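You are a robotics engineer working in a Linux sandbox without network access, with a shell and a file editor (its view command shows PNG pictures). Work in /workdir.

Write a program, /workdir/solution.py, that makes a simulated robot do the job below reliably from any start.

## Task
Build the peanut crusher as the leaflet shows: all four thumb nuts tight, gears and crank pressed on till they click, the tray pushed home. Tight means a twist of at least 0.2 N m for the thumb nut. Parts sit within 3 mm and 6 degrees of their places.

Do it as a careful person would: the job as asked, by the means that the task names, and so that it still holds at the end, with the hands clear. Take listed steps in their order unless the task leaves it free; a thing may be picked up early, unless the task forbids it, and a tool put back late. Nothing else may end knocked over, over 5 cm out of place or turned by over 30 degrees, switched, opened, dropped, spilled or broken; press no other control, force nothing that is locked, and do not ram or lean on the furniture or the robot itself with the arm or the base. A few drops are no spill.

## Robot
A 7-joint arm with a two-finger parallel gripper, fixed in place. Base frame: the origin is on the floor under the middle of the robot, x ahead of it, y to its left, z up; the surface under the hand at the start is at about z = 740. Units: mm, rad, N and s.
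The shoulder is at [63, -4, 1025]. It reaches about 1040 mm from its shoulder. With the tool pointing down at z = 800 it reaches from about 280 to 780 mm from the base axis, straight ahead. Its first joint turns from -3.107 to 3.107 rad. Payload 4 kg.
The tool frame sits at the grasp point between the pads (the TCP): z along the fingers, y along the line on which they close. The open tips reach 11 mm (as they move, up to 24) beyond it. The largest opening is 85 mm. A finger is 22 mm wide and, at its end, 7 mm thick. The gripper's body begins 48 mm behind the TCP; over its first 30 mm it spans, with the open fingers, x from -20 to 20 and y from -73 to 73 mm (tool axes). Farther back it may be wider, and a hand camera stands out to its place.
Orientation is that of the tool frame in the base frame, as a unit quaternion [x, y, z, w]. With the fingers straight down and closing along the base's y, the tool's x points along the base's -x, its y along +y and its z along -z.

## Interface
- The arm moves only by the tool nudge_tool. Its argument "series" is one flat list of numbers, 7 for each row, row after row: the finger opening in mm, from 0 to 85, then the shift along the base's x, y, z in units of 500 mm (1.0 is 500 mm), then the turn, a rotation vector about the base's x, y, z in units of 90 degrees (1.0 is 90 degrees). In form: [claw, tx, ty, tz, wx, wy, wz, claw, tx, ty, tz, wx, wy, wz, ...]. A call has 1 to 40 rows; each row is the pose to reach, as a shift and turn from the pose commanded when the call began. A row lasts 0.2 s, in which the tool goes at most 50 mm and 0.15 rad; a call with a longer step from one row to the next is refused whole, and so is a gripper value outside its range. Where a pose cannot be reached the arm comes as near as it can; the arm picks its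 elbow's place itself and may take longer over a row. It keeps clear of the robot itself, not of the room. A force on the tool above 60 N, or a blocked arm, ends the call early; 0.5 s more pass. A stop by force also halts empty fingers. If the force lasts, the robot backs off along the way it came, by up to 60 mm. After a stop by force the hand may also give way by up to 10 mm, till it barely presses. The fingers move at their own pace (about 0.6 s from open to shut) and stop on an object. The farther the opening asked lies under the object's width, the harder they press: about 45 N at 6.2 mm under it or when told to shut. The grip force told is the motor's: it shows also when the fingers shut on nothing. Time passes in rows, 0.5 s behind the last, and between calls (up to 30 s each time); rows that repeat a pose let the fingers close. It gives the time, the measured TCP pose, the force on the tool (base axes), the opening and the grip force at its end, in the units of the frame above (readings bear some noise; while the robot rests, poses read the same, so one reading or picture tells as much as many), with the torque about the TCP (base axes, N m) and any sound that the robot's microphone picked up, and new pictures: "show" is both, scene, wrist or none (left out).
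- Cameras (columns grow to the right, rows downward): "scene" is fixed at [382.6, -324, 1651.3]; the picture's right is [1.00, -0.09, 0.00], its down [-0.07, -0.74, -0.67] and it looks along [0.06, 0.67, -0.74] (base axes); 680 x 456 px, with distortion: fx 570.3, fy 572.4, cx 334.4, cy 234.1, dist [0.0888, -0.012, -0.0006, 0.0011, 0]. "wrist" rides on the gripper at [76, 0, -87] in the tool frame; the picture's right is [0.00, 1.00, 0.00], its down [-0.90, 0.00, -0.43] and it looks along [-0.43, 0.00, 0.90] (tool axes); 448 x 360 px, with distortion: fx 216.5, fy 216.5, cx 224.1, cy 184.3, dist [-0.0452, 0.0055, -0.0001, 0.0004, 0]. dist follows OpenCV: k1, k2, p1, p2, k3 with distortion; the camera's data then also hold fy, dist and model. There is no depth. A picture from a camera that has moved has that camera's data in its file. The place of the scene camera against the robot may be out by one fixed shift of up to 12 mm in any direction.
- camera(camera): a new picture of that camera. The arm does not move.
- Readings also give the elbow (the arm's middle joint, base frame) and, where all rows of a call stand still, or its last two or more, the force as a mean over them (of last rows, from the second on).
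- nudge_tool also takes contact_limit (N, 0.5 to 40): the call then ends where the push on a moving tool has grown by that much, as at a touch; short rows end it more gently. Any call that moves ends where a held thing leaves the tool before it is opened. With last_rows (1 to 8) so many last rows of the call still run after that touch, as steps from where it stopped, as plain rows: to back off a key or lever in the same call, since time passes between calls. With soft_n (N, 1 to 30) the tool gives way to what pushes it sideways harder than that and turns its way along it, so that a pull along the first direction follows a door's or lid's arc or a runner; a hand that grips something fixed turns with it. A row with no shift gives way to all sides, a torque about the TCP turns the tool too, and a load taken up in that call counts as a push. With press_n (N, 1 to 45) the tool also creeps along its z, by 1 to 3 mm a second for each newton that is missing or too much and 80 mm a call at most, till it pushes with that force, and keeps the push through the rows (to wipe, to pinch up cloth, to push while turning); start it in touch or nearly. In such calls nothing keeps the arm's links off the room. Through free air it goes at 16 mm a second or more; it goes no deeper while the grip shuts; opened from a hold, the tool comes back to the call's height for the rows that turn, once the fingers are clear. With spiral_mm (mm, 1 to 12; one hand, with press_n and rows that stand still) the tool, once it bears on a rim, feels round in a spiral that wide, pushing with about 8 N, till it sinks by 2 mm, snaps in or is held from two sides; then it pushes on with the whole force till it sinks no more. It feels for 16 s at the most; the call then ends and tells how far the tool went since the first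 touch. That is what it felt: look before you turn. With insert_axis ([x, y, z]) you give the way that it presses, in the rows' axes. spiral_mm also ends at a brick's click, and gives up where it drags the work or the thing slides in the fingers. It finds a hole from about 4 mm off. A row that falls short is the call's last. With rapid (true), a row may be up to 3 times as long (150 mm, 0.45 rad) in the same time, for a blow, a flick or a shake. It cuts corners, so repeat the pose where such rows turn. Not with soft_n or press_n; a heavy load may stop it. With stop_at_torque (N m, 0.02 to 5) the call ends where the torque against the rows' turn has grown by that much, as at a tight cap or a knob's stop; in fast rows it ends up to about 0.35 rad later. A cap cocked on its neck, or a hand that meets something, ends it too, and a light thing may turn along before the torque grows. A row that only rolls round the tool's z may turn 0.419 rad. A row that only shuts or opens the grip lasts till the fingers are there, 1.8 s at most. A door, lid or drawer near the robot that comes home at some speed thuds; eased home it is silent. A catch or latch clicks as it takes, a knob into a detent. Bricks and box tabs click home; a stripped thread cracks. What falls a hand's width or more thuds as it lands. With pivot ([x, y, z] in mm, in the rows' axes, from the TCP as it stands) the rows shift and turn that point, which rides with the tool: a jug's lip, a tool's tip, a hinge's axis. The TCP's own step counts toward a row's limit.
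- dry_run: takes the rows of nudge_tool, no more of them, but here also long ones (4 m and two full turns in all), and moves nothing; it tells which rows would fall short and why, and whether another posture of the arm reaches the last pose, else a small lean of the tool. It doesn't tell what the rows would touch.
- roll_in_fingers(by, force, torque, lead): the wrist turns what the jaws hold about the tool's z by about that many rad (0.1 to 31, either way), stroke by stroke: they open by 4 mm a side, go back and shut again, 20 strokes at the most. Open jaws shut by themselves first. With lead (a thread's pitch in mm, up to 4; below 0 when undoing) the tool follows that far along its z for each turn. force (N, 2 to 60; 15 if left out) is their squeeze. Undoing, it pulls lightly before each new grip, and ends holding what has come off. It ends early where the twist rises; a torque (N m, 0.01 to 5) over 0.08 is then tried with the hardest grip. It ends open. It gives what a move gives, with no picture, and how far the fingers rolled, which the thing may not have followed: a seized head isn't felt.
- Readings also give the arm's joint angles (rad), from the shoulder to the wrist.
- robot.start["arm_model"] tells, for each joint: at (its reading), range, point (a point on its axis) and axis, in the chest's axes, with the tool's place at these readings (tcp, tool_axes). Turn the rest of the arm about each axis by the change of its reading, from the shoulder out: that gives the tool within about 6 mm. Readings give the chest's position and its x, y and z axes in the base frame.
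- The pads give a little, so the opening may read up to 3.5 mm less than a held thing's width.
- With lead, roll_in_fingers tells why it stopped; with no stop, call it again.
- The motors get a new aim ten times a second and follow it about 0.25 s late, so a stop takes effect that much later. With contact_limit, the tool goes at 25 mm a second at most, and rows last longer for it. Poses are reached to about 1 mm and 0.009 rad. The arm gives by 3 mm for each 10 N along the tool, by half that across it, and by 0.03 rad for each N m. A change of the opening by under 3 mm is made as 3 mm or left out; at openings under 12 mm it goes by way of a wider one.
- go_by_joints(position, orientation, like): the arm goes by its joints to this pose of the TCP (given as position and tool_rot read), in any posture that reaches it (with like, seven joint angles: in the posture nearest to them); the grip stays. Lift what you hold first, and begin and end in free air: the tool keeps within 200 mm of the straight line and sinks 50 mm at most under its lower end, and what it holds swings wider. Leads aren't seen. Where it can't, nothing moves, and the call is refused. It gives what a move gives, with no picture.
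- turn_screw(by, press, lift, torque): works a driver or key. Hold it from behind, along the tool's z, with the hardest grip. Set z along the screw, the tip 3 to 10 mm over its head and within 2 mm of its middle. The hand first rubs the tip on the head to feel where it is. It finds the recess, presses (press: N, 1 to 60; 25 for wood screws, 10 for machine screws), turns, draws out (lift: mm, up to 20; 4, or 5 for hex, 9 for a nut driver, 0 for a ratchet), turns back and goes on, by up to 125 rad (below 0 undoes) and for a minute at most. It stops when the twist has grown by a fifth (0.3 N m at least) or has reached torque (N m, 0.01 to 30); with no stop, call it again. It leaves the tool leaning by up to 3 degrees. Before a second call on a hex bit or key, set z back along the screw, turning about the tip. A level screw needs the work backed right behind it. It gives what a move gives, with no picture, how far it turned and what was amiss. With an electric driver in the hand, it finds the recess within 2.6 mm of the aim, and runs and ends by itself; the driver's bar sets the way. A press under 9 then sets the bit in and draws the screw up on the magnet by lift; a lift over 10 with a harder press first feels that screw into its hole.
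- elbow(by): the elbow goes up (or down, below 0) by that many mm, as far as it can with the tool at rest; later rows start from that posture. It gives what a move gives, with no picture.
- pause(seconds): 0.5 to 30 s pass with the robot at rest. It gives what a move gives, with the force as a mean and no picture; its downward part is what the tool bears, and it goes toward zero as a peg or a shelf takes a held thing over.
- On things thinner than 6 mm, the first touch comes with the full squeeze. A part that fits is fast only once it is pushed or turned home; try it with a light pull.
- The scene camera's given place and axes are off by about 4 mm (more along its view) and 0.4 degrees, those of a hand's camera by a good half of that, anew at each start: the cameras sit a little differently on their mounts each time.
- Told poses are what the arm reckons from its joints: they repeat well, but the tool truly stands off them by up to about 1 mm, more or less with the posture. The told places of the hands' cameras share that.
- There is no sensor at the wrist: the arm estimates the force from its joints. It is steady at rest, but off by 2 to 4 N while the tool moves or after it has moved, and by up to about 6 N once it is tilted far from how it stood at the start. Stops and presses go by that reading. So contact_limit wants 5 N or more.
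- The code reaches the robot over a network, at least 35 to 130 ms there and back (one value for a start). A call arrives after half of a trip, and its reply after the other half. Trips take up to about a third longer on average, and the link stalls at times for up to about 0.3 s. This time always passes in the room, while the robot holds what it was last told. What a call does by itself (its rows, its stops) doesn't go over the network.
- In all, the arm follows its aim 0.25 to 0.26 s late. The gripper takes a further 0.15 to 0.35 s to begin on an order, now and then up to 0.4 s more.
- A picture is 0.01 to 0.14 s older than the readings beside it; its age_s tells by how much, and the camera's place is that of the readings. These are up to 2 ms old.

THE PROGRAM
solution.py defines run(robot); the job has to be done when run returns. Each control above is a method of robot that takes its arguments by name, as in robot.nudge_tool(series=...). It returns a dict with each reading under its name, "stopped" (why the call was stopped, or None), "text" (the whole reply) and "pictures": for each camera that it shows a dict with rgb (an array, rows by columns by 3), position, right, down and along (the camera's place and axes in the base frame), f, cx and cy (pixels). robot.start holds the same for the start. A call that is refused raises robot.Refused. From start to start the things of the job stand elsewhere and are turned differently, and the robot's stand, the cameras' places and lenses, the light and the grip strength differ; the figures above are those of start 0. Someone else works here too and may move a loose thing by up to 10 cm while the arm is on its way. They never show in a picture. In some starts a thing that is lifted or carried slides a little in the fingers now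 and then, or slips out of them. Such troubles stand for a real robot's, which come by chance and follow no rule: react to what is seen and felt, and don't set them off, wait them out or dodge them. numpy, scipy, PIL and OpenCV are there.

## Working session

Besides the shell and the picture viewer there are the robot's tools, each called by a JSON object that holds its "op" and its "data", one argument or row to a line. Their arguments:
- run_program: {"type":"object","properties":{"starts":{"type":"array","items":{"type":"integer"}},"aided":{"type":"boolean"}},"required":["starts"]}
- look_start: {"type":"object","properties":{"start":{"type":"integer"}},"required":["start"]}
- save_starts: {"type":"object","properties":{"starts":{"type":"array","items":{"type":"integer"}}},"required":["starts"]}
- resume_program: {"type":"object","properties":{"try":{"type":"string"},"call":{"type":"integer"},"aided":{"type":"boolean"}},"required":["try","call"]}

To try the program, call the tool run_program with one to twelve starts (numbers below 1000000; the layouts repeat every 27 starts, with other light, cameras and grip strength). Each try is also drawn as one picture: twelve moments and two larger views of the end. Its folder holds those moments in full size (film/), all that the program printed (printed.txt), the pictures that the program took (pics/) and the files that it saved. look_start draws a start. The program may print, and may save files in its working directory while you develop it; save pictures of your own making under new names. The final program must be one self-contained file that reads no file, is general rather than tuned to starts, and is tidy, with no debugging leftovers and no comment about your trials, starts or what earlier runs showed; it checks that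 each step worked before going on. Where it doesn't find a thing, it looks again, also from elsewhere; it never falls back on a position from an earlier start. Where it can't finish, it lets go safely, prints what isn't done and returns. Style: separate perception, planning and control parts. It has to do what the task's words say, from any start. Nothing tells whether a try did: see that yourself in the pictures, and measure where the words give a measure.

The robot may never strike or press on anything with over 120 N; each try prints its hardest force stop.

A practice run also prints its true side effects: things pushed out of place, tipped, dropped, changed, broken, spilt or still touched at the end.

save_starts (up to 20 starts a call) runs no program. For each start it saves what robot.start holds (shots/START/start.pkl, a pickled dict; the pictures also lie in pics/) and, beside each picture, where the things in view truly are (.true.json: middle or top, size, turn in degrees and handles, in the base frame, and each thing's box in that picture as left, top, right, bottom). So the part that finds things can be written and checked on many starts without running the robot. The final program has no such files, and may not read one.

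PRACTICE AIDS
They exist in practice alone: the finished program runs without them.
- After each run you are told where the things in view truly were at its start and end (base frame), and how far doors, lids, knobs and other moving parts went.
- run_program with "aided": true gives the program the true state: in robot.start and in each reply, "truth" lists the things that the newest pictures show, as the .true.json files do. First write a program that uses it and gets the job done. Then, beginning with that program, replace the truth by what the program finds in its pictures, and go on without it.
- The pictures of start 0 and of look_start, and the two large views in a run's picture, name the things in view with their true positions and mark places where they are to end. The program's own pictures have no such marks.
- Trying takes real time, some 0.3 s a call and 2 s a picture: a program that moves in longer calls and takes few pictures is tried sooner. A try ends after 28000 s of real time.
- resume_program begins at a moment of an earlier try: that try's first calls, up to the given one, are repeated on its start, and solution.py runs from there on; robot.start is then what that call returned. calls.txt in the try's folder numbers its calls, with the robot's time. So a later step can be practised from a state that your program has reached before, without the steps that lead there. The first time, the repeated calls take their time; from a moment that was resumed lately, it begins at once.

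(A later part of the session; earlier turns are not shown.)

```bash
cd /workdir; cat src/a_geometry.py src/b_kit.py
```

```text
"""Builds the peanut crusher: blocks, rollers, bars, nuts, gears, crank, hopper and tray.

Lengths are in mm, angles in rad; a pose is a 4 x 4 matrix. The file has five parts: geometry,
the kit's models, perception, planning and control.
"""
from dataclasses import dataclass, replace
from functools import cached_property, lru_cache
from itertools import chain, product

import cv2
import numpy as np
from numpy.linalg import inv, norm
from scipy.ndimage import distance_transform_edt, maximum_filter
from scipy.spatial import ConvexHull
from scipy.spatial.transform import Rotation

# ======================================================================================
# Geometry
# ======================================================================================

TABLE = 740.0
X, Y, Z = np.eye(3)
SAME = np.eye(4)
DEG = np.pi / 180


def unit(v):
    return np.asarray(v, float) / np.maximum(norm(v, axis=-1, keepdims=True), 1e-9)


def wrap(angle):
    return (angle + np.pi) % (2 * np.pi) - np.pi


def heading(v):
    return np.arctan2(v[1], v[0])


def rigid(rotation=np.eye(3), position=(0, 0, 0)):
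    pose = np.eye(4)
    pose[:3, :3], pose[:3, 3] = rotation, position
    return pose


def shift(v):
    return rigid(position=v)


def turn(vector, centre=np.zeros(3)):
    """The turn by a rotation vector about a point."""
    rotation = cv2.Rodrigues(np.asarray(vector, float))[0]
    return rigid(rotation, centre - rotation @ centre)


def turn_between(a, b):
    """The rotation vector that takes the axes of pose a to those of pose b."""
    return Rotation.from_matrix(b[:3, :3] @ a[:3, :3].T).as_rotvec()


def align(a, b, centre=np.zeros(3)):
    """The least turn that takes direction a to direction b."""
    axis = np.cross(a, b)
    square = axis if norm(axis) > 1e-6 else np.cross(a, Y if abs(a[0]) > 0.9 else X)
    return turn(unit(square) * np.arctan2(norm(axis), np.dot(a, b)), centre)


def facing(z, y, position):
    """The pose with these z and y axes."""
    z = unit(z)
    x = unit(np.cross(y, z))
    return rigid(np.column_stack([x, np.cross(z, x), z]), position)


def blend(a, b, share):
    pose = turn(turn_between(a, b) * share) @ a
    pose[:3, 3] = a[:3, 3] + (b[:3, 3] - a[:3, 3]) * share
    return pose


def apply(pose, points):
    return np.asarray(points) @ pose[:3, :3].T + pose[:3, 3]


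def near(a, b, distance, angle):
    return norm(a[:3, 3] - b[:3, 3]) < distance and norm(turn_between(a, b)) < angle


def level(pose):
    """The pose as it would be if it stood flat on the table."""
    return shift((*pose[:2, 3], TABLE)) @ turn(Z * heading(pose[:, 0]))


def spins(axis, count):
    return [turn(axis * 2 * np.pi * k / count) for k in range(count)]


def grid(radius, step):
    """Level offsets that fill a disc."""
    line = np.arange(-int(radius / step), int(radius / step) + 1) * step
    offsets = np.array([(x, y, 0.0) for x in line for y in line])
    return offsets[norm(offsets, axis=1) <= radius + 1e-6]


@dataclass
class Solid:
    """A convex piece: its corners, its straight or round edges, and a cylinder's barrel."""
    corners: np.ndarray
    colour: str = ''
    lines: tuple = ()
    rings: tuple = ()
    barrel: tuple = None

    def placed(self, pose):
        """The solid in another pose, which has to take the axis of a round one to X, Y or Z."""
        rings = [(apply(pose, centre), abs(pose[:3, :3] @ axis).round(), radius) for centre, axis, radius in self.rings]
        barrel = self.barrel and (*apply(pose, self.barrel[:2]), self.barrel[2])
        return Solid(apply(pose, self.corners), self.colour, [apply(pose, line) for line in self.lines], rings, barrel)


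def taper(low, high, z, colour=''):
    """The solid between two level rectangles (x0, x1, y0, y1) at the heights z."""
    corners = np.array([(r[i], r[j], h) for r, h in zip((low, high), z)
                        for j in (2, 3) for i in (0, 1)], float)
    lines = [(corners[k], corners[k + bit]) for k in range(8) for bit in (1, 2, 4) if not k & bit]
    return Solid(corners, colour, lines)


def box(x, y, z, colour=''):
    return taper((*x, *y), (*x, *y), z, colour)


def ring(centre, axis, radius, count):
    """Points on a circle about one of the axes X, Y, Z, and the circle's direction at each."""
    u, v = np.roll(axis, 1), np.roll(axis, 2)
    angles = np.arange(count)[:, None] * 2 * np.pi / count
    outward = np.cos(angles) * u + np.sin(angles) * v
    return np.asarray(centre) + radius * outward, np.cross(axis, outward)


def cylinder(axis, radius, span, colour='', through=(0, 0, 0), sharp=True):
    ends = [np.asarray(through) + axis * s for s in span]
    corners = np.vstack([ring(end, axis, radius, 16)[0] for end in ends])
    rings = [(end, axis, radius) for end in ends] if sharp else ()
    return Solid(corners, colour, (), rings, (*ends, radius))


class Shape:
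    """A union of convex solids; holes are rings (centre, axis, radius), afar is its look from a distance."""

    def __init__(self, solids, holes=(), step=2.0, afar=None):
        self.solids, self.holes, self.step, self.afar = solids, holes, step, afar or self
        self.hulls = [ConvexHull(solid.corners) for solid in solids]
        planes = [np.unique(hull.equations.round(5), axis=0) for hull in self.hulls]
        self.planes = np.vstack(planes)
        self.firsts = np.cumsum([0] + [len(p) for p in planes[:-1]])
        self.corners = np.vstack([solid.corners for solid in solids])
        self.centre, self.half = (self.corners.min(0) + self.corners.max(0)) / 2, np.ptp(self.corners, axis=0) / 2
        self.radius = norm(self.corners - self.centre, axis=1).max()

    def distance(self, points):
        """How far points lie outside; somewhat too little near corners."""
        heights = points @ self.planes[:, :3].T + self.planes[:, 3]
        return np.maximum.reduceat(heights, self.firsts, axis=1).min(axis=1)

    def boxes(self, points, margin):
        """Which points lie in the shape's bounding box, widened by the margin."""
        return (abs(points - self.centre) < self.half + margin).all(axis=-1)

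    def hides(self, points, eye):
        """Which points the shape hides from the eye."""
        sight = eye - points
        nearest = np.clip(((self.centre - points) * sight).sum(1) / (sight ** 2).sum(1), 0, 1)
        hidden = norm(points + nearest[:, None] * sight - self.centre, axis=1) < self.radius
        if hidden.any():
            slopes = sight[hidden] @ self.planes[:, :3].T + 1e-9
            crossings = -(points[hidden] @ self.planes[:, :3].T + self.planes[:, 3] + 0.1) / slopes
            enter = np.maximum.reduceat(np.where(slopes < 0, crossings, 0), self.firsts, axis=1)
            leave = np.minimum.reduceat(np.where(slopes > 0, crossings, 1), self.firsts, axis=1)
            hidden[hidden] = (enter < leave).any(axis=1)
        return hidden

    @cached_property
    def skin(self):
        """Points all over the surface, and the colour at each."""
        spacing, points, colours = 2 * self.step, [], []
        for solid, hull in zip(self.solids, self.hulls):
            patches = [solid.corners]
            for triangle in solid.corners[hull.simplices]:
                n = int(np.ptp(triangle, axis=0).max() / spacing * 1.5) + 1
                i, j = np.tril_indices(n + 1)
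                patches.append(np.column_stack([n - i, i - j, j]) @ triangle / n)
            patch = np.vstack(patches)
            kept = np.unique(np.round(patch / spacing), axis=0, return_index=True)[1]
            points.append(patch[np.union1d(kept, range(len(solid.corners)))])
            colours += [solid.colour] * len(points[-1])
        return np.vstack(points), np.array(colours)

    @cached_property
    def creases(self):
        """Points on the sharp edges, and the edges' directions there."""
        def circle(centre, axis, radius):
            return ring(centre, axis, radius, max(8, int(2 * np.pi * radius / self.step)))

        pieces = [circle(*r) for solid in self.solids for r in solid.rings]
        for a, b in (line for solid in self.solids for line in solid.lines):
            n = max(1, int(norm(b - a) / self.step))
            shares = (np.arange(n)[:, None] + 0.5) / n
            pieces.append((a + shares * (b - a), np.tile(unit(b - a), (n, 1))))
        points, along = (np.vstack(part) for part in zip(*pieces))
        u = unit(np.cross(along, (0.3, 0.5, 0.8)))
        v = np.cross(along, u)
        buried = np.mean([self.distance(points + 0.4 * (np.cos(a) * u + np.sin(a) * v)) < 0
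                          for a in np.arange(36) * 10 * DEG], axis=0)
        sharp = (abs(buried - 0.5) > 0.06) & (buried < 0.9)
        once = np.unique(points[sharp].round(1), axis=0, return_index=True)[1]
        pieces = [(points[sharp][once], along[sharp][once])] + [circle(*h) for h in self.holes]
        return tuple(np.vstack(part) for part in zip(*pieces))

    def outline(self, eye):
        """The sharp edges and the flanks of the round pieces that show from the eye."""
        pieces = [self.creases]
        for a, b, radius in (solid.barrel for solid in self.solids if solid.barrel):
            axis, n = unit(b - a), max(1, int(norm(b - a) / self.step))
            toward = eye - a - axis * np.dot(eye - a, axis)
            lean = min(radius / max(norm(toward), 1e-6), 1.0)
            middle = a + (np.arange(n)[:, None] + 0.5) / n * (b - a) + radius * lean * unit(toward)
            aside = radius * np.sqrt(1 - lean ** 2) * np.cross(axis, unit(toward))
            pieces += [(middle + side * aside, np.tile(axis, (n, 1))) for side in (1, -1)]
        points, along = (np.vstack(part) for part in zip(*pieces))
        shown = ~self.hides(points, eye)
        return points[shown], along[shown]


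# ======================================================================================
# The hand and the kit
# ======================================================================================
# The frame's axes: x toward the gears, y toward the yellow stop, z up from the table.

SIDES = (1, -1)
QUARTERS = list(product(SIDES, SIDES))
WALL_X, STUD_Y, SHAFT_Y, SHAFT_Z = 50.5, 48.0, 18.7, 101.0


def span(side, near, far):
    return side * near, side * far


def tip_reach(opening):
    """How far the fingertips stand beyond the TCP."""
    return np.sqrt(57.5 ** 2 - (opening / 2 - 5.5) ** 2) - 33


WRIST = Shape([cylinder(Z, 39, (-250, -85)), cylinder(Z, 47, (-350, -250)),
               box((-55, -32), (-20, 20), (-120, -83)), box((62, 98), (-15, 15), (-145, -84)),
               box((38, 78), (-48, 48), (-168, -145))], step=6)


@lru_cache(None)
def hand_shape(opening):
    """The gripper in the tool's axes; the camera and the arm's end behind it are WRIST."""
    tip, gap = tip_reach(opening), opening / 2
    solids = [box((-20, 20), (-38, 38), (-100, -48))]
    for s in SIDES:
        solids += [box((-11, 11), span(s, gap, gap + 6.7), (tip - 37.5, tip)),
                   taper((-8, 8, *span(s, gap, gap + 14)), (-8, 8, *span(s, gap, gap + 10)),
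                         (tip - 20, tip - 5)),
                   box((-9, 9), span(s, gap, gap + 15), (tip - 42, tip - 20)),
                   box((-14, 14), span(s, gap, gap + 28), (tip - 55, tip - 40)),
                   taper((-20, 20, *span(s, 6, 62 + gap / 4)), (-20, 20, *span(s, gap, gap + 30)),
                         (-90, tip - 48))]
    return Shape(solids, step=3)


def frame_shape():
    solids = [box((-85, 85), (-75, 75), (0, 12), 'green'),
              box((-43, 43), (62.7, 68.5), (12, 60), 'yellow')]
    for s in SIDES:
        wall = span(s, 43.5, 57.5)
        solids += [box(wall, (-62.5, 62.5), (12, 88), 'green')]
        solids += [box(wall, y, (88, 111.3), 'green') for y in ((-62.5, -31.4), (-6, 6), (31.4, 62.5))]
    solids += [cylinder(Z, 3, (111.3, 131), through=(s * WALL_X, t * STUD_Y, 0)) for s, t in QUARTERS]
    return Shape(solids, step=4)


def block_shape():
    solids = [box((-10.5, 10.5), (-12.15, 12.15), (0, 8), 'brass')]
    for s in SIDES:
        cheek = (-10.5, 10.5, *span(s, 5.55, 12.15))
        solids += [taper(cheek, cheek, (8, 20.4), 'brass'),
                   taper(cheek, (-10.5, 10.5, *span(s, 7.5, 12.15)), (20.4, 24), 'brass')]
    solids += [box(span(s, 7.7, 10.5), span(t, 12.15, 15), (0, 24), 'brass') for s, t in QUARTERS]
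    return Shape(solids, step=1.5)


def roller_shape(colour, crank_end):
    solids = [cylinder(X, 17.5, (-38, 38), colour), cylinder(X, 5, (-61, -38)),
              cylinder(X, 5, (38, 62.5)), cylinder(X, 8, (62.5, 65)), cylinder(X, 5, (65, 77))]
    return Shape(solids + [cylinder(X, 3.9, (77, 94))] * crank_end)


def bar_shape():
    holes = [((0, s * STUD_Y, z), Z, 3.75) for s in SIDES for z in (0, 12)]
    return Shape([box((-8, 8), (-62, 62), (0, 12), 'red'), cylinder(Z, 3, (12, 21.5))], holes)


def nut_shape():
    solids = [cylinder(Z, 12.3, (5, 15), 'black'), cylinder(Z, 7, (0, 5), 'black')]
    return Shape(solids, [((0, 0, z), Z, 3.35) for z in (0, 15)], step=1.2)


def gear_shape(teeth, root, colour):
    tooth = taper((-6, 6, -1.9, 1.9), (-6, 6, -0.8, 0.8), (root - 0.4, root + 2.9), colour)
    solids = [tooth.placed(spin @ turn(Y * np.pi / 2)) for spin in spins(Z, teeth)]
    bore = [((0, 0, z), Z, 5.3) for z in (-6, 6)]
    blurred = Shape([cylinder(Z, root + 0.7, (-6, 6), colour)], bore)
    return Shape([cylinder(Z, root, (-6, 6), colour)] + solids, bore, step=1.4, afar=blurred)


def crank_shape():
    solids = [cylinder(X, 10, (0, 16)), box((0, 5), (6, 66), (-8, 8)),
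              cylinder(X, 9.2, (12, 51), 'wood', (0, 57, 0), sharp=False),
              Solid(cylinder(X, 7, (5, 12), through=(0, 57, 0)).corners, 'wood')]
    return Shape(solids, [((0, 0, 0), X, 4.2), ((16, 0, 0), X, 4.2), ((51.5, 57, 0), X, 8.3)], step=1.5)


def walls(low, high, z, thickness, colour=''):
    """Four walls between two rectangles, each given by its outer half sizes."""
    def long_wall(s, a, b):
        return (-a, a, *span(s, b - thickness, b))

    def short_wall(s, a, b):
        return (*span(s, a - thickness, a), -b, b)

    return [taper(wall(s, *low), wall(s, *high), z, colour)
            for s in SIDES for wall in (long_wall, short_wall)]


def hopper_shape():
    throat, rim = (38.7, 17.2), (62.7, 48.7)
    solids = walls(throat, throat, (0, 14), 3.2) + walls(throat, rim, (14, 61.4), 3.2)
    solids += walls(rim, rim, (61.4, 81), 3.2) + [box(span(s, 38.7, 61), (-12, 12), (3, 7)) for s in SIDES]
    return Shape(solids, step=3)


def tray_shape():
    solids = [box((-39.5, 39.5), (-57, 57), (0, 3.5), 'orange'), box((-5.75, 5.75), (-83, -57), (11, 35), 'orange')]
    return Shape(solids + walls((39.5, 57), (41, 59), (0, 40), 2.6, 'orange'), step=3)


LEAFLET = Shape([taper((-208, 208, 0, 140), (-208, 208, 124, 140), (0, 279)),
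                 Solid(taper((-200, 200, 1, 3), (-200, 200, 6, 8), (4, 15)).corners, 'white')], step=8)
ROLLER_REST = Shape([box((-36, 36), (-65, 65), (0, 7.5), 'wood')]
                    + [box((-36, 36), span(s, y, y + 6), (7.5, 12.5), 'wood') for s in SIDES for y in (18, 49)], step=3)
ON_REST = TABLE + 7.5


@dataclass(eq=False)
class Pinch:
    """A place to grip, in the part's axes: its middle, the line of closing and the width."""
    centre: tuple
    axis: np.ndarray
    width: float
    depth: float = 10    # how far the fingertips may go past the middle

    def holds(self, downs, depths, leans=(0,)):
        """Holds that lean about the line of closing and go at most so deep along one or two ways down."""
        downs = np.atleast_2d(downs)
        mean = downs.sum(axis=0)
        for lean, side in product(np.multiply(leans, DEG), SIDES):
            z = turn(self.axis * lean)[:3, :3] @ unit(mean - self.axis * (self.axis @ mean))
            if (downs @ z).min() < 0.48:
                continue
            across = np.cross(self.axis, z)
            room = depths - 11 * abs(downs @ across)
            if np.ptp(downs @ across) > 0.5:
                beyond, aside = np.linalg.solve(downs @ np.column_stack([z, across]), room)
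            else:
                aside = np.clip(8 * lean, -6, 6)
                beyond = ((room - aside * downs @ across) / (downs @ z)).min()
            if beyond > -1 and abs(aside) < 9.5:
                position = self.centre + z * (beyond - tip_reach(self.width)) + across * aside
                yield Hold(facing(z, side * self.axis, position), self.width)


@dataclass(eq=False)
class Hold:
    """The tool's pose in the part's axes, and the width between the pads."""
    tool: np.ndarray
    width: float


@dataclass(eq=False)
class Kind:
    name: str
    shape: Shape
    colour: str         # by which it is noticed, if it has one
    ups: list           # its own directions that can point up at rest, the best for fitting first
    twins: list         # turns about its origin that leave it the same
    pinches: list       # where it can be gripped to move it about
    holds: list = ()    # the holds in which it can be fitted, the best first
    seats: list = ()    # its places, in the frame's axes
    rolls: list = ()    # further turns that it may have at its place
    way_in: np.ndarray = None    # the last stretch to its place, in the frame's axes
    depth: float = 0    # the part of that stretch in which it is guided
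    axle: np.ndarray = None    # the axis about which it may spin at its place
    good_ups: int = 1   # how many of the ups it can be fitted from


def round_pinches(axis, centre, width, depth=10):
    across = np.roll(axis, 1)
    return [Pinch(centre, spin[:3, :3] @ across, width, depth) for spin in spins(axis, 24)[:12]]


def roller_kind(name, colour, y):
    pinches = round_pinches(X, (2, 0, 0), 35)
    holds = [*pinches[0].holds(-Z, 7), *pinches[0].holds(-Z, 4.5)]
    return Kind(name, roller_shape(colour, y < 0), colour, [Z], spins(X, 36), pinches, holds,
                [shift((0, y, SHAFT_Z))], way_in=-30 * Z, depth=16)


def gear_kind(name, teeth, root, colour, y, depth):
    pinches = round_pinches(Z, (0, 0, 0), 2 * root + 0.5)
    twins = [spin @ flip for spin in spins(Z, teeth) for flip in spins(X, 2)]
    return Kind(name, gear_shape(teeth, root, colour), colour, [Z, X], twins, pinches,
                list(pinches[0].holds(-Z, 4))[:1], [shift((72.5, y, SHAFT_Z)) @ turn(Y * np.pi / 2)],
                way_in=-(depth + 14) * X, depth=depth, axle=Z)


HALF_TURNS = spins(Z, 2)
FRAME = Kind('frame', frame_shape(), 'green', [Z], [SAME],
             [Pinch((s * WALL_X, 0, 92), X, 14) for s in SIDES])
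BLOCK = Kind('bearing block', block_shape(), 'brass', [Z, Y, X, -Z], HALF_TURNS,
             [Pinch((0, 0, 12), X, 21), Pinch((0, 0, 12), Y, 30), Pinch((0, 0, 12), Z, 24)],
             list(Pinch((0, 0, 12), X, 21).holds(-Z, 8, (0, 15, -15))),
             [shift((s * WALL_X, t * SHAFT_Y, 88)) for s, t in QUARTERS], way_in=-35 * Z, depth=23.3)
SILVER = roller_kind('long silver roller', '', -SHAFT_Y)
BLACK = roller_kind('short black roller', 'black', SHAFT_Y)
BAR = Kind('clamp bar', bar_shape(), 'red', [Z, Y, X], HALF_TURNS,
           [Pinch((0, y, 6), X, 16) for y in (0, 25, -25)] + [Pinch((0, y, 6), Z, 12) for y in (16, -16)]
           + round_pinches(Z, (0, 0, 17), 6, depth=4),
           list(Pinch((0, 0, 8), X, 16).holds(-Z, 2.2)),
           [shift((s * WALL_X, 0, 112)) for s in SIDES], way_in=-31 * Z, depth=19)
NUT = Kind('thumb nut', nut_shape(), 'black', [Z, X, -Z], spins(Z, 24), round_pinches(Z, (0, 0, 10), 24.4),
           list(Pinch((0, 0, 10), X, 24.4).holds(-Z, 6))[:1],
           [shift((s * WALL_X, t * STUD_Y, 124)) for s, t in QUARTERS], way_in=-19 * Z, depth=7)
WHITE = gear_kind('small white gear', 15, 13.9, 'white', -SHAFT_Y, 27.5)
BLUE = gear_kind('large blue gear', 22, 21.0, 'blue', SHAFT_Y, 10.5)
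CRANK = Kind('crank', crank_shape(), 'wood', [Z, -Z, X], [SAME],
             [Pinch((19, 0, 0), Y, 20), Pinch((2.5, 30, 0), X, 5), Pinch((28, 57, 0), Y, 19)],
             [hold for z in (Z, -Z) for hold in Pinch((19, 0, 0), Y, 20).holds(z, 6)],
             [shift((80, -SHAFT_Y, SHAFT_Z))], spins(X, 24), way_in=-28 * X, depth=14, axle=X, good_ups=2)
HOPPER = Kind('hopper', hopper_shape(), '', [Z, unit((0, 61.4, 31.5)), X, -Z], HALF_TURNS,
              [Pinch((x, s * 47.1, 73), Y, 3.2) for s in SIDES for x in (0, 30, -30)]
              + [Pinch((s * 61.1, y, 73), X, 3.2) for s in SIDES for y in (0, 22, -22)] + [Pinch((0, 0, 7), Y, 34.4, 6)],
              list(Pinch((0, 47.1, 73), Y, 3.2).holds(-Z, 8, (0, 15, -15))),
              [shift((0, 0, 121))], way_in=-28 * Z, depth=9.5)
TRAY = Kind('catch tray', tray_shape(), 'orange', [Z, -Y, X, -X, -Z], [SAME],
            [Pinch((0, -73, 28), X, 11.5), Pinch((0, -73, 23), Z, 24), Pinch((0, 57.2, 28), Y, 2.6)]
            + [Pinch((s * 39.4, y, 28), X, 2.6) for s in SIDES for y in (0, 30, -30)],
            list(Pinch((0, -76, 28), X, 11.5).holds(-Z, 10, (25, 35, 45))),
            [shift((0, 3.2, 12.5))], way_in=145 * Y - 7 * Z, depth=125)
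STEPS = [BLOCK, BLACK, SILVER, BAR, NUT, WHITE, BLUE, CRANK, HOPPER, TRAY]
ROLLERS, CLAMPED, PRESSED = (BLACK, SILVER), STEPS[:5], (WHITE, BLUE, CRANK)


@dataclass(eq=False)
class Thing:
    """Something on the table; once it has a seat, it is part of the crusher."""
    shape: Shape
    pose: np.ndarray
    kind: Kind = None
    seat: np.ndarray = None
    clicked: bool = False

    @property
    def centre(self):
        return apply(self.pose, self.shape.centre)

    @property
    def skin(self):
        return apply(self.pose, self.shape.skin[0])

    @property
    def loose(self):
        return self.kind in STEPS and self.seat is None


class Bench:
    """What stands where on the table."""

    def __init__(self, centre):
        self.centre, self.things, self.frame = centre, [], None
        self.top = self.fence = None

    def others(self, *things):
        return [thing for thing in self.things if thing not in things]

    def of_kind(self, kind):
        return [thing for thing in self.things if thing.kind is kind]

    def at_seat(self, kind, seat):
        return next((part for part in self.of_kind(kind) if not part.loose and near(part.seat, seat, 1, 4)), None)

    @property
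    def crusher(self):
        """The shape of the frame with what is fitted to it; only what is clamped fast counts with its edges."""
        solids = list(FRAME.shape.solids)
        for part in (thing for thing in self.things if thing.seat is not None):
            placed = [solid.placed(part.seat) for solid in part.shape.afar.solids]
            solids += placed if part.kind in CLAMPED else [Solid(solid.corners) for solid in placed]
        return Shape(solids, step=3)

    def place_frame(self, pose):
        self.frame.pose = pose
        for thing in self.things:
            if thing.seat is not None:
                thing.pose = pose @ thing.seat

    def mark_out(self):
        """Takes the area round all things as table top; it, and the floor before it, are free of walls."""
        corners = np.vstack([apply(thing.pose, thing.shape.corners)[:, :2] for thing in self.things])
        self.top = ConvexHull(corners).equations
        beside = apply(turn(-75 * DEG * Z), 550 * unit(self.centre * (1, 1, 0)))[:2]
        self.fence = ConvexHull(np.vstack([corners, (0, 0), beside])).equations - (0, 0, 100)

    def floors(self, spot):
        """The heights that a part near a spot may lie at: on the table, in the frame or tray, or on the rest."""
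        decks = [thing for thing in self.things if thing.shape in (FRAME.shape, TRAY.shape, ROLLER_REST)
                 and thing.shape.boxes(apply(inv(thing.pose), spot), 15)]
        return [TABLE] + [TABLE + thing.shape.solids[0].corners[:, 2].max() for thing in decks]


def within(outline, points):
    return (points[..., :2] @ outline[:, :2].T + outline[:, 2]).max(axis=-1) < 0


def resting(shape, turned, spot, floor=TABLE):
    """The pose in which the shape, turned so, lies on the floor with its middle over the spot."""
    rotation = turned[:3, :3]
    middle, lowest = rotation @ shape.centre, (shape.corners @ rotation[2]).min()
    return rigid(rotation, (spot[0] - middle[0], spot[1] - middle[1], floor - lowest))
```

```bash
cd /workdir; cat src/c_view.py src/d_find.py
```

```text
# ======================================================================================
# Perception
# ======================================================================================

LIKELY, SURE = 0.3, 0.42    # qualities of a match
BLUR = 1.0                  # the size of a pixel from which a gear's teeth blur
EDGE_BINS = 12
STILL = np.zeros((1, 3))
FLAT = (30, 30, 0.3, 0.002, 0.002, 1)    # how freely a thing on the table shifts and turns
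LOOSE = (30, 30, 30, 1, 1, 1)
HUES = {'red': (1, 10, 0.35), 'orange': (17, 10, 0.5), 'wood': (22, 10, 0.25), 'brass': (41, 13, 0.25),
        'yellow': (46, 14, 0.4), 'green': (140, 25, 0.25), 'blue': (222, 20, 0.25)}    # hue, leeway, saturation


def camera_pose(picture):
    axes = np.column_stack([picture[name] for name in ('right', 'down', 'along')])
    return rigid(Rotation.from_matrix(axes).as_matrix(), picture['position'])


class Lens:
    """What is learnt of the wrist camera: the error of its told place, and how it sees grey."""
    mount, grey = SAME, np.ones(3, np.float32)


class View:
    """A picture of the wrist camera, with the hand that shows in it."""

    def __init__(self, picture, tool, opening, lens):
        self.rgb = np.asarray(picture['rgb'], np.float32)[..., :3]
        self.told, self.lens = camera_pose(picture), lens
        self.hand = Thing(hand_shape(round(opening)), tool)
        self.focus = np.array([picture['f'], picture.get('fy', picture['f'])], float)
        self.middle = np.array([picture['cx'], picture['cy']], float)
        self.bend = np.array(picture.get('dist', np.zeros(5)), float)
        self.size = np.array(self.rgb.shape[1::-1])

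    @property
    def pose(self):
        return self.told @ self.lens.mount

    @property
    def eye(self):
        return self.pose[:3, 3]

    def project(self, points):
        """Pixels of points; those behind the camera or far aside fall outside the picture."""
        pose = self.pose
        local = (points - pose[:3, 3]) @ pose[:3, :3]
        depth = np.maximum(local[..., 2], 1e-3)
        x, y = np.clip(local[..., 0] / depth, -1.7, 1.7), np.clip(local[..., 1] / depth, -1.7, 1.7)
        k1, k2, p1, p2, k3 = self.bend
        r = x * x + y * y
        scale = 1 + r * (k1 + r * (k2 + r * k3))
        bent = (x * scale + 2 * p1 * x * y + p2 * (r + 2 * x * x),
                y * scale + 2 * p2 * x * y + p1 * (r + 2 * y * y))
        return np.stack(bent, axis=-1) * self.focus + self.middle

    def project_shifted(self, points, offsets):
        """Pixels of the points for each of many small shifts."""
        pixels = self.project(points)
        return pixels + np.tensordot(offsets, [self.project(points + axis) - pixels for axis in (X, Y, Z)], 1)

    def inside(self, pixels, border=3):
        return ((pixels > border) & (pixels < self.size - 1 - border)).all(axis=-1)

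    def shows(self, points, screens=()):
        """Which points are in the picture and not behind the hand or one of the screens."""
        shown = self.inside(self.project(points))
        for thing in [*screens, self.hand]:
            local = inv(thing.pose)
            shown[shown] = ~thing.shape.hides(apply(local, points[shown]), apply(local, self.eye))
        return shown

    def scale(self, point):
        """The size of a pixel at a point."""
        return norm(point - self.eye) / self.focus[0]

    def cells(self, pixels):
        """The rows and columns of pixels."""
        cells = np.clip(np.round(pixels).astype(int), 0, self.size - 1)
        return cells[..., 1], cells[..., 0]

    @cached_property
    def colours(self):
        """For each colour's name, how well each pixel has it (0 to 1)."""
        def above(value, low, high):
            return np.clip((value - low) / (high - low), 0, 1)

        balanced = (cv2.GaussianBlur(self.rgb, (0, 0), 0.6) + 4) / self.lens.grey
        hue, saturation, value = cv2.split(cv2.cvtColor(balanced, cv2.COLOR_RGB2HSV))
        masks = {name: above(-abs((hue - middle + 180) % 360 - 180), -leeway - 2, -leeway + 2)
                 * above(saturation, least - 0.07, least + 0.07) for name, (middle, leeway, least) in HUES.items()}
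        shrink = np.clip((self.eye[2] - TABLE) / self.focus[0] / 5, 0.12, 1)
        small = cv2.resize(np.clip(value * 0.7, 0, 255).astype(np.uint8), None, fx=shrink, fy=shrink,
                           interpolation=cv2.INTER_AREA)
        shade = value * 0.7 / np.maximum(cv2.resize(cv2.medianBlur(small, 21), tuple(self.size)), 1)
        plain = above(-saturation, -0.4, -0.25)
        return dict(masks, black=plain * above(-shade, -0.92, -0.75), white=plain * above(shade, 1.15, 1.4))

    @cached_property
    def slopes(self):
        """The gradient of the colour channel that changes most at each pixel."""
        smooth = cv2.GaussianBlur(self.rgb, (0, 0), 0.7)
        dx, dy = (cv2.Sobel(smooth, cv2.CV_32F, *order) / 8 for order in ((1, 0), (0, 1)))
        best = (dx ** 2 + dy ** 2).argmax(axis=2)[..., None]
        return tuple(np.take_along_axis(d, best, axis=2)[..., 0] for d in (dx, dy))

    @cached_property
    def grain(self):
        return max(float(np.percentile(np.hypot(*self.slopes), 35)), 0.4)

    @cached_property
    def edge_nearness(self):
        """For each direction, how near each pixel is to an edge that runs that way (0 to 1)."""
        dx, dy = self.slopes
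        gain = 10 / self.grain
        edges = cv2.Canny((dx * gain).astype(np.int16), (dy * gain).astype(np.int16), 22, 40,
                          L2gradient=True) > 0
        angle, maps = np.arctan2(dy, dx), []
        for k in range(EDGE_BINS):
            fitting = edges & (abs(wrap(2 * (angle - k * np.pi / EDGE_BINS))) < 44 * DEG)
            away = cv2.distanceTransform((~fitting).astype(np.uint8), cv2.DIST_L2, 3)
            maps.append(np.exp(-0.5 * (np.minimum(away, 9) / 1.2) ** 2))
        return np.array(maps)

    def edges_of(self, shape, pose, screens):
        """The shape's edges that show: points, pixels, normals in the picture, and weights."""
        shape = shape.afar if self.scale(pose[:3, 3]) > BLUR else shape
        points, along = shape.outline(apply(inv(pose), self.eye))
        points, along = apply(pose, points), along @ pose[:3, :3].T
        shown = self.shows(points, screens)
        points, along = points[shown], along[shown]
        pixels = self.project(points)
        run = (self.project(points + along * 0.1) - pixels) * 10 * shape.step
        return points, pixels, unit(run[:, ::-1] * (-1, 1)), np.minimum(norm(run, axis=1), 3)

    def nearness(self, pixels, normals):
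        bins = np.round(np.arctan2(normals[:, 1], normals[:, 0]) * EDGE_BINS / np.pi).astype(int)
        return self.edge_nearness[(bins % EDGE_BINS, *self.cells(pixels))]

    def edge_offsets(self, pixels, normals, reach):
        """How far along each normal the most likely edge lies, and how strong it is."""
        steps = np.arange(-reach - 1, reach + 1.01, 0.25)
        line = pixels[:, None] + steps[:, None] * normals[:, None]
        aside = (normals[:, ::-1] * (-1, 1))[:, None]
        profile = sum(cv2.remap(self.rgb, (line + k * aside).astype(np.float32), None, cv2.INTER_CUBIC)
                      for k in (-1, 0, 1)) / 3
        rise = norm(profile[:, 4:] - profile[:, :-4], axis=2)
        before, here, after, steps = rise[:, :-2], rise[:, 1:-1], rise[:, 2:], steps[3:-3]
        peaks = np.where((here >= before) & (here > after), here, 0)
        best = np.arange(len(pixels)), (peaks * np.exp(-0.5 * (steps / (0.6 * reach)) ** 2)).argmax(axis=1)
        bend = np.minimum(before[best] - 2 * here[best] + after[best], -1e-6)
        return steps[best[1]] + np.clip((before[best] - after[best]) / bend, -2, 2) / 8, peaks[best]

    def pulls(self, shape, pose, screens, reach, axes):
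        """Normal equations for the small motion, in the given axes, that lays the shape on its edges."""
        points, pixels, normals, weights = self.edges_of(shape, pose, screens)
        if len(points) < 5:
            return np.zeros((6, 6)), np.zeros(6)
        offsets, strength = self.edge_offsets(pixels, normals, reach)
        weights = weights / max(weights.sum(), 120) * 600
        weights *= np.clip(strength / (5 * self.grain) - 0.6, 0, 1) / (1 + (offsets / (0.3 * reach)) ** 2) ** 2
        rates = np.column_stack([((self.project(points + 0.1 * axis) - pixels) * normals).sum(axis=1) * 10
                                 for axis in axes[:3, :3].T])
        rows = np.hstack([rates, np.cross(apply(inv(axes), points), rates)])
        return rows.T @ (rows * weights[:, None]), rows.T @ (weights * offsets)


def motion(step):
    return shift(step[:3]) @ turn(step[3:])


def fit(views, shape, pose, screens=(), spread=FLAT, axes=SAME, reaches=(3, 2.5, 2, 1.5, 1.5), pivot=None):
    """The pose near the given one that fits the pictures' edges; spread is how far it may be off."""
    stiffness, total = np.diag(1 / np.square(spread)), np.zeros(6)
    for reach in reaches:
        here = rigid(axes[:3, :3], apply(pose, shape.centre if pivot is None else pivot))
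        matrices, vectors = zip(*[view.pulls(shape, pose, screens, reach, here) for view in views])
        step = np.linalg.solve(sum(matrices) + stiffness, sum(vectors) - stiffness @ total)
        pose, total = here @ motion(step) @ inv(here) @ pose, total + step
    return pose


def edge_match(views, shape, pose, screens, offsets=STILL):
    """The share of the shape's outline that lies on edges, for each shift of the pose."""
    found, length = np.zeros(len(offsets)), 6 + 0.6 * shape.radius
    for view in views:
        points, _, normals, weights = view.edges_of(shape, pose, screens)
        every = 1 + len(points) * len(offsets) // 100000
        pixels = view.project_shifted(points[::every], offsets)
        found += view.nearness(pixels, normals[::every]) @ weights[::every] * every
        length += weights[::every].sum() * every
    return found / length


def colour_match(views, shape, pose, screens, offsets=STILL):
    """The share of the shape's coloured surface that shows in its colour; each colour counts alike."""
    points, colours = shape.skin
    shares = []
    for colour in sorted(set(colours) - {''}):
        patch, found, count = points[colours == colour], np.ones(len(offsets)), 3
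        patch = patch[::1 + len(patch) // min(600, 100000 // len(offsets))]
        for view in views:
            front = apply(pose, patch[~shape.hides(patch, apply(inv(pose), view.eye))])
            pixels = view.project_shifted(front[view.shows(front, screens)], offsets)
            found, count = found + view.colours[colour][view.cells(pixels)].sum(axis=1), count + pixels.shape[1]
        shares.append(found / count)
    return np.mean(shares, axis=0) if shares else np.ones(len(offsets))


def matches(views, shape, pose, screens, offsets):
    """How well the pictures bear out the shape (0 to 1), for each shift of the pose."""
    colour = colour_match(views, shape, pose, screens, offsets)
    return edge_match(views, shape, pose, screens, offsets) * np.minimum(colour / 0.7, 1)


def match(views, shape, pose, screens):
    return matches(views, shape, pose, screens, STILL)[0]


def best_first(found):
    return sorted(found, key=lambda pair: -pair[0])


def best_views(views, point, screens, count):
    """The views that show a place best: unhidden, and from near."""
    around = point + grid(24, 12)
    ranked = best_first((view.shows(around, screens).mean() ** 2 / view.scale(point), view) for view in views)
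    return [view for worth, view in ranked[:count] if worth > 0.3 * ranked[0][0] > 0]


def attitudes(shape, up, step):
    """The different ways in which the shape can lie with this direction up."""
    period = next(angle for angle in (step, np.pi, 2 * np.pi)
                  if shape.distance(apply(turn(up * angle, shape.centre), shape.skin[0])).max() < 0.5)
    return [turn(Z * yaw) @ align(up, Z) for yaw in np.arange(0, period - 0.01, step)]


def likelier(views, shape, pose, rival, screens):
    """Of two poses the better, with its match. Where both match alike, the edges that differ decide."""
    def distinct(pose, rival):
        found, length = 0, 5
        for view in views:
            points, pixels, normals, weights = view.edges_of(shape, pose, screens)
            weights = weights * (abs(shape.distance(apply(inv(rival), points))) > 2)
            found, length = found + view.nearness(pixels, normals) @ weights, length + weights.sum()
        return found / length

    qualities = [match(views, shape, either, screens) for either in (pose, rival)]
    lead = qualities[1] - qualities[0] - 0.02
    if abs(lead) < 0.1 and not near(pose, rival, 4, 0.5):
        lead = distinct(rival, pose) - max(distinct(pose, rival) + 0.02, LIKELY)
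    return (qualities[1], rival) if lead > 0 else (qualities[0], pose)


def right_way_round(views, shape, pose, screens):
    """The pose, or the one a half turn from it about the shape's origin or its middle, with its match."""
    for pivot in (np.zeros(3), shape.centre):
        rival = fit(views, shape, turn(Z * np.pi, apply(pose, pivot)) @ pose, screens)
        quality, pose = likelier(views, shape, pose, rival, screens)
    return quality, pose


def locate(views, shape, spot, leeway, screens, ups=(Z,), floors=(TABLE,), spread=FLAT):
    """How well the shape fits at best, lying within leeway of the spot, and its pose there."""
    spot = np.array([*spot[:2], max(floors) + 10])
    views = best_views(views, spot, screens, 3)
    if not views:
        return 0, SAME
    pixel = views[0].scale(spot)
    offsets = np.vstack([grid(leeway, max(1.5 * pixel, leeway / 22)) + (floor - TABLE) * Z for floor in floors])

    def lying(up):
        guesses = []
        for turned in attitudes(shape, up, np.clip(4 * pixel / shape.radius, 4 * DEG, 15 * DEG)):
            pose = resting(shape, turned, spot)
            scores = matches(views[:2], shape, pose, screens, offsets)
            guesses.append((scores.max(), shift(offsets[scores.argmax()]) @ pose))
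        poses = [fit(views, shape, pose, screens, spread) for _, pose in best_first(guesses)[:6]]
        return right_way_round(views, shape, max(poses, key=lambda pose: match(views, shape, pose, screens)), screens)

    def evidence(found):
        return (found[0] - LIKELY) * sum(view.edges_of(shape, found[1], screens)[3].sum() for view in views)

    return max(map(lying, ups), key=lambda found: evidence(found) if found[0] > LIKELY else found[0] - 1)


def slants(kind):
    """The directions that may point up when a part leans on something."""
    angle, found = np.clip(12 / kind.shape.radius, 12 * DEG, 35 * DEG), []
    for up, spin in product(kind.ups, spins(Z, 8)):
        slant = (align(Z, up) @ spin @ turn(X * angle))[:3, 2]
        if not any(twin[:3, :3] @ slant @ other > np.cos(0.8 * angle) for twin in kind.twins for other in found):
            found.append(slant)
    return found


def locate_fallen(views, bench, kind, spot):
    """Like locate, for a part that may lie any way up, or lean on something near it."""
    found = locate(views, kind.shape, spot, 16, bench.things, kind.ups, bench.floors(spot))
    if found[0] < 0.68 and any(thing.shape.boxes(apply(inv(thing.pose), spot), kind.shape.radius + 10)
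                               for thing in bench.things):
        quality, pose = locate(views, kind.shape, spot, 16, bench.things, slants(kind), bench.floors(spot), LOOSE)
        found = best_first([found, (quality - 0.06, pose)])[0]
    return found


class PlanView:
    """Pictures laid out on a level plane, to search the whole table."""
    CELL = 4.0

    def __init__(self, views, centre, half_size, height, screens=()):
        line = np.arange(-half_size, half_size, self.CELL)
        self.points = np.stack(np.broadcast_arrays(centre[0] + line, centre[1] + line[:, None], height), axis=-1)
        self.sights = []
        for view in views:
            shown = view.shows(self.points.reshape(-1, 3), screens).reshape(len(line), -1)
            self.sights.append((view, shown, view.project(self.points[shown])))

    def mean(self, measure):
        """The mean over the views of measure(view, points, pixels)."""
        total, count = np.zeros((2, *self.points.shape[:2]), np.float32)
        for view, shown, pixels in self.sights:
            total[shown] += measure(view, self.points[shown], pixels)
            count += shown
        return total / (count + 0.3)

    def peaks(self, values, apart, count):
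        size = 2 * int(apart / self.CELL) + 1
        tops = np.argwhere((values >= cv2.dilate(values, np.ones((size, size)))) & (values > 0.12 * values.max()))
        return [tuple(top) for top in tops[np.argsort(-values[tuple(tops.T)])[:count]]]

    def mask(self, colour):
        return self.mean(lambda view, _, pixels: view.colours[colour][view.cells(pixels)])

    def patches(self, colour, size, count):
        """The middles of the patches of a colour that are about this wide."""
        mask = self.mask(colour)
        inner, outer = (cv2.GaussianBlur(mask, (0, 0), share * size / self.CELL) for share in (0.3, 0.7))
        return [self.points[top] for top in self.peaks(inner - outer, size / 2, count)]

    def outlines(self, corners, count, weight=1):
        """The poses at which a level line through these corners lies on edges."""
        def nearness(way):
            def measure(view, points, pixels):
                return view.nearness(pixels, (view.project(points + way) - pixels)[:, ::-1] * (-1, 1))
            return self.mean(measure)

        edges = [weight * nearness(spin[:3, 0]) for spin in spins(Z, 2 * EDGE_BINS)[:EDGE_BINS]]
        radius, turns, sums = int(norm(corners, axis=1).max() / self.CELL) + 2, spins(Z, 144)[:72], []
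        for spin in turns:
            ends, total = apply(spin, corners), 0
            for a, b in zip(ends, ends[1:]):
                stroke = np.zeros((2 * radius + 1,) * 2, np.float32)
                cv2.line(stroke, *(np.round(end[:2] / self.CELL + radius).astype(int) for end in (a, b)), 1.0)
                edge = edges[round(heading(b - a) * EDGE_BINS / np.pi) % EDGE_BINS]
                total = total + cv2.filter2D(edge, -1, stroke / stroke.sum(), borderType=cv2.BORDER_CONSTANT)
            sums.append(total)
        best = np.argmax(sums, axis=0)
        return [shift(self.points[top] * (1, 1, 0)) @ turns[best[top]]
                for top in self.peaks(np.max(sums, axis=0), 12, count)]


def learn_grey(views, centre):
    """Takes the table round the centre as grey."""
    points = centre + grid(300, 10)
    colours = np.vstack([view.rgb[view.cells(view.project(points[view.shows(points)]))] for view in views]) + 4
    views[0].lens.grey = np.median(colours / colours.mean(axis=1, keepdims=True), axis=0).astype(np.float32)


def learn_mount(views, frame):
    """Corrects the camera's place on the hand, and the frame's pose, so that all views agree; tells if they do."""
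    lens, total = views[0].lens, np.zeros(12)
    poses = [locate([view], frame.shape, frame.centre, 22, ())[1] for view in views]
    poses = [fit([view], frame.shape, pose, (), (30, 30, 6, 0.01, 0.01, 1)) for view, pose in zip(views, poses)]
    rates = np.vstack([np.hstack([np.eye(3, 2), -view.pose[:3, :3]]) for view in views])
    start = np.linalg.lstsq(rates, np.concatenate([pose[:3, 3] - TABLE * Z for pose in poses]), rcond=None)[0]
    frame.pose, lens.mount = level(rigid(poses[0][:3, :3], (*start[:2], 0))), lens.mount @ shift(start[2:])
    stiffness = np.diag(1 / np.square((30, 30, 0.5, 0.002, 0.002, 1, 5, 5, 5, 0.01, 0.01, 0.01)))
    for reach in (5, 4, 4, 3, 3, 3, 2, 2, 2, 2, 1.5, 1.5, 1.5, 1.5):
        matrix, vector = stiffness.copy(), -stiffness @ total
        for view in views:
            seen = inv(view.pose) @ frame.pose
            link = np.hstack([np.kron(np.eye(2), seen[:3, :3]), -np.eye(6)])
            link[:3, 3:6] = np.cross(seen[:3, 3], seen[:3, :3].T).T
            a, b = view.pulls(frame.shape, frame.pose, (), reach, view.pose)
            matrix, vector = matrix + link.T @ a @ link, vector + link.T @ b
        step = np.linalg.solve(matrix, vector)
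        frame.pose, lens.mount, total = frame.pose @ motion(step[:6]), lens.mount @ motion(step[6:]), total + step
    return min(match([view], frame.shape, frame.pose, ()) for view in views) > SURE


def find_leaflet(views, bench):
    """The leaflet's stand, by its lower edge."""
    plan, found = PlanView(views, bench.centre, 650, TABLE + 2, bench.things), []
    for line in plan.outlines([(-208, 0, 0), (208, 0, 0)], 20, maximum_filter(plan.mask('white'), 7)):
        pose = max((shift(TABLE * Z) @ line @ spin for spin in HALF_TURNS), key=lambda pose: pose[:3, 1] @ pose[:3, 3])
        slides = np.outer(np.arange(-60, 61, 3), pose[:3, 0])
        pose = shift(slides[edge_match(views, LEAFLET, pose, bench.things, slides).argmax()]) @ pose
        pose = fit(views, LEAFLET, pose, bench.things, reaches=(8, 6, 4, 3, 2))
        found.append((match(views, LEAFLET, pose, bench.things), pose))
    return [Thing(LEAFLET, pose) for quality, pose in best_first(found)[:1] if quality > LIKELY]


def likely_spots(views, bench, kind, plan):
    """Places where the pictures hint at a part of this kind."""
    if kind is HOPPER:
        rim = [(s * 61, t * 47, 0) for s, t in ((1, 1), (1, -1), (-1, -1), (-1, 1), (1, 1))]
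        plan = PlanView(views, bench.centre, 650, TABLE + 81, bench.things)
        return [pose[:3, 3] for pose in plan.outlines(rim, 4)]
    if kind is SILVER:
        return [apply(black.pose, (8, side * 71, 0)) for black in bench.of_kind(BLACK) for side in SIDES]
    points, colours = kind.shape.skin
    sizes = np.sort(np.ptp(points[colours == kind.colour], axis=0))
    spots = plan.patches(kind.colour, np.sqrt(sizes[1] * sizes[2]), 5 * len(kind.seats) + 4)
    alike = [thing for thing in bench.things if thing.shape is ROLLER_REST and kind is CRANK]
    return [spot for spot in spots if not any(thing.shape.boxes(apply(inv(thing.pose), spot), 20) for thing in alike)]


def has_bore(views, part):
    """Whether the white gear, where it lies flat, is dark in its middle, as other bright round things are not."""
    def brightness(view, points):
        return np.median(view.rgb[view.cells(view.project(points))])

    top = part.centre + 6 * Z
    return part.kind is not WHITE or abs(part.pose[2, 2]) < 0.97 or any(
        brightness(view, top + grid(3, 1.5)) < 0.75 * brightness(view, ring(top, Z, 10, 16)[0])
        for view in best_views(views, top, (), 2))


def find_parts(views, bench, kind, count, last_seen=None):
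    """Up to count more parts of a kind. One that was last seen somewhere may lie any way up."""
    shape, lost = kind.shape, last_seen is not None
    spots = likely_spots(views, bench, kind, PlanView(views, bench.centre, 650, TABLE + 12, bench.things))
    if lost:
        spots += [] if kind.colour else list(last_seen + grid(140, 70))
        spots = [spot for spot in spots if within(bench.top - (0, 0, 200), spot) and norm(spot[:2]) > 200]
    found = [locate(views, shape, spot, 8 + 0.5 * shape.radius, bench.things, kind.ups if lost else kind.ups[:1],
                    bench.floors(spot) if lost else [ON_REST if kind in ROLLERS else TABLE]) for spot in spots]
    parts = []
    for quality, pose in best_first(found):
        part = Thing(shape, pose, kind)
        inside = [other.shape.distance(points) < 0 if lost else other.shape.boxes(points, 0)
                  for other in bench.things + parts for points in [apply(inv(other.pose), part.skin)]]
        real = quality > (0.2 if lost else SURE if kind.colour else LIKELY)
        if real and all(mask.mean() < 0.25 for mask in inside) and (lost or has_bore(views, part)):
            parts.append(part)
    return parts[:count]


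def take_stock(views, bench):
    """Puts on the bench whatever the views show that it lacks; tells whether nothing is missing then."""
    if not any(thing.shape is LEAFLET for thing in bench.things):
        bench.things += find_leaflet(views, bench)
    for kind in (TRAY, BLACK, SILVER, HOPPER, BAR, BLUE, CRANK, WHITE, BLOCK, NUT):
        missing = len(kind.seats) - len(bench.of_kind(kind))
        found = find_parts(views, bench, kind, missing) if missing else []
        bench.things += found
        if kind is SILVER and found:
            black = bench.of_kind(BLACK)[0].pose
            bench.things.append(Thing(ROLLER_REST, shift((found[0].pose - black)[:3, 3] / 2 - 25 * Z) @ black))
    return all(len(bench.of_kind(kind)) == len(kind.seats) for kind in STEPS)


def sight(views, thing, screens):
    """The pose of a part that lies near its place, most likely the same way up as before; or None."""
    shape, floors = thing.shape, [thing.skin[:, 2].min()]
    kept = fit(views, shape, thing.pose, screens, reaches=(6, 5, 4, 3, 2, 2, 1.5, 1.5))
    rival = locate(views, shape, thing.centre, 25, screens, [thing.pose[2, :3]], floors)[1]
    quality, pose = likelier(views, shape, right_way_round(views, shape, kept, screens)[1], rival, screens)
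    if quality < 0.55:
        tipped = locate(views, shape, thing.centre, 25, screens, thing.kind.ups, floors)
        quality, pose = tipped if tipped[0] > max(quality + 0.12, 0.5) else (quality, pose)
    return pose if quality > LIKELY else None


def track_frame(view, bench, screens):
    """The frame's pose if it stands near where it stood, or None; a view that barely shows it changes nothing."""
    shape, offsets, kept = bench.crusher, grid(24, 2), level(bench.frame.pose)
    length = view.edges_of(shape, kept, screens)[3].sum()
    if length < 400:
        return bench.frame.pose

    def fitted(pose, doubt=0):
        pose = fit([view], shape, pose, screens, (8, 8, 0.5, 0.002, 0.002, 0.1), reaches=(6, 5, 4, 3, 3, 2, 2, 1.5, 1.5))
        return edge_match([view], shape, pose, screens)[0] - doubt * (not near(pose, kept, 4, 0.04)), pose

    found = [fitted(kept)]
    if found[0][0] < 0.56:
        for pose in (kept @ turn(Z * yaw * DEG) for yaw in range(-12, 13, 2)):
            offset = offsets[edge_match([view], shape, pose, screens, offsets).argmax()]
            found.append(fitted(shift(offset) @ pose, 120 / length))
    quality, pose = best_first(found)[0]
    return pose if quality > SURE - 40 / length else None


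def track_grip(view, part):
    """The pose of a held part in the tool's axes, or None. Most likely it has only shifted aside or spun."""
    tool, shape, axle = view.hand.pose, part.shape, part.kind.axle
    grips, spin = [part.pose], np.zeros(6)
    if axle is not None:
        grips = [part.pose @ turn(axle * angle) for angle in np.arange(-12, 13, 3) * DEG]
        spin[3:] = 0.1 * abs(part.pose[:3, :3] @ axle)

    def best(depths, tilts, spread):
        slides, found = np.array([(x, 0, z) for x in range(-9, 10) for z in depths], float), []
        for grip, tilt in product(grips, tilts):
            pose, offsets = tool @ turn(Y * tilt, 12 * Z) @ grip, slides @ tool[:3, :3].T
            scores = edge_match([view], shape, pose, (), offsets) - 0.008 * norm(slides, axis=1) - 0.3 * abs(tilt)
            found.append((scores.max(), shift(offsets[scores.argmax()]) @ pose))
        poses = [fit([view], shape, pose, (), spread + spin, tool, pivot=np.zeros(3))
                 for _, pose in best_first(found)[:3]]
        return best_first((edge_match([view], shape, pose, ())[0], pose) for pose in poses)[0]

    snug = best([0], [0], (2, 0.3, 0.05, 0.01, 0.003, 0.005))
    slid = best(range(-6, 10), np.arange(-20, 21, 4) * DEG, (2, 0.3, 1, 0.01, 0.1, 0.005))
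    if DEBUG: print('   A %.2f B %.2f'%(snug[0],slid[0]),(inv(tool)@slid[1]-part.pose)[:3,3],turn_between(part.pose,inv(tool)@slid[1])/DEG,end=' => ')
    quality, pose = slid if slid[0] > snug[0] + 0.06 else snug
    return inv(tool) @ pose if quality > LIKELY else None


def nearest_seat(part, frame, seat):
    """The seat, turned as the part is where that is free."""
    seats = [seat @ roll for roll in part.kind.rolls or [SAME]]
    return min(seats, key=lambda seat: norm(turn_between(frame @ seat, part.pose)))


def seat_in_view(view, part, frame, screens):
    """The part's seat, spun about its axle as the view shows it; None if the part does not show there."""
    seats = [part.seat] if part.kind.axle is None else [part.seat @ spin for spin in spins(part.kind.axle, 90)]
    seat = max(seats, key=lambda seat: edge_match([view], part.shape, frame @ seat, screens)[0])
    pose = fit([view], part.shape, frame @ seat, screens, (1.5, 1.5, 1.5, 0.03, 0.03, 0.03))
    seen = edge_match([view], part.shape, pose, screens)[0] > LIKELY and near(pose, frame @ seat, 5, 0.14)
    return seat if seen else None
```

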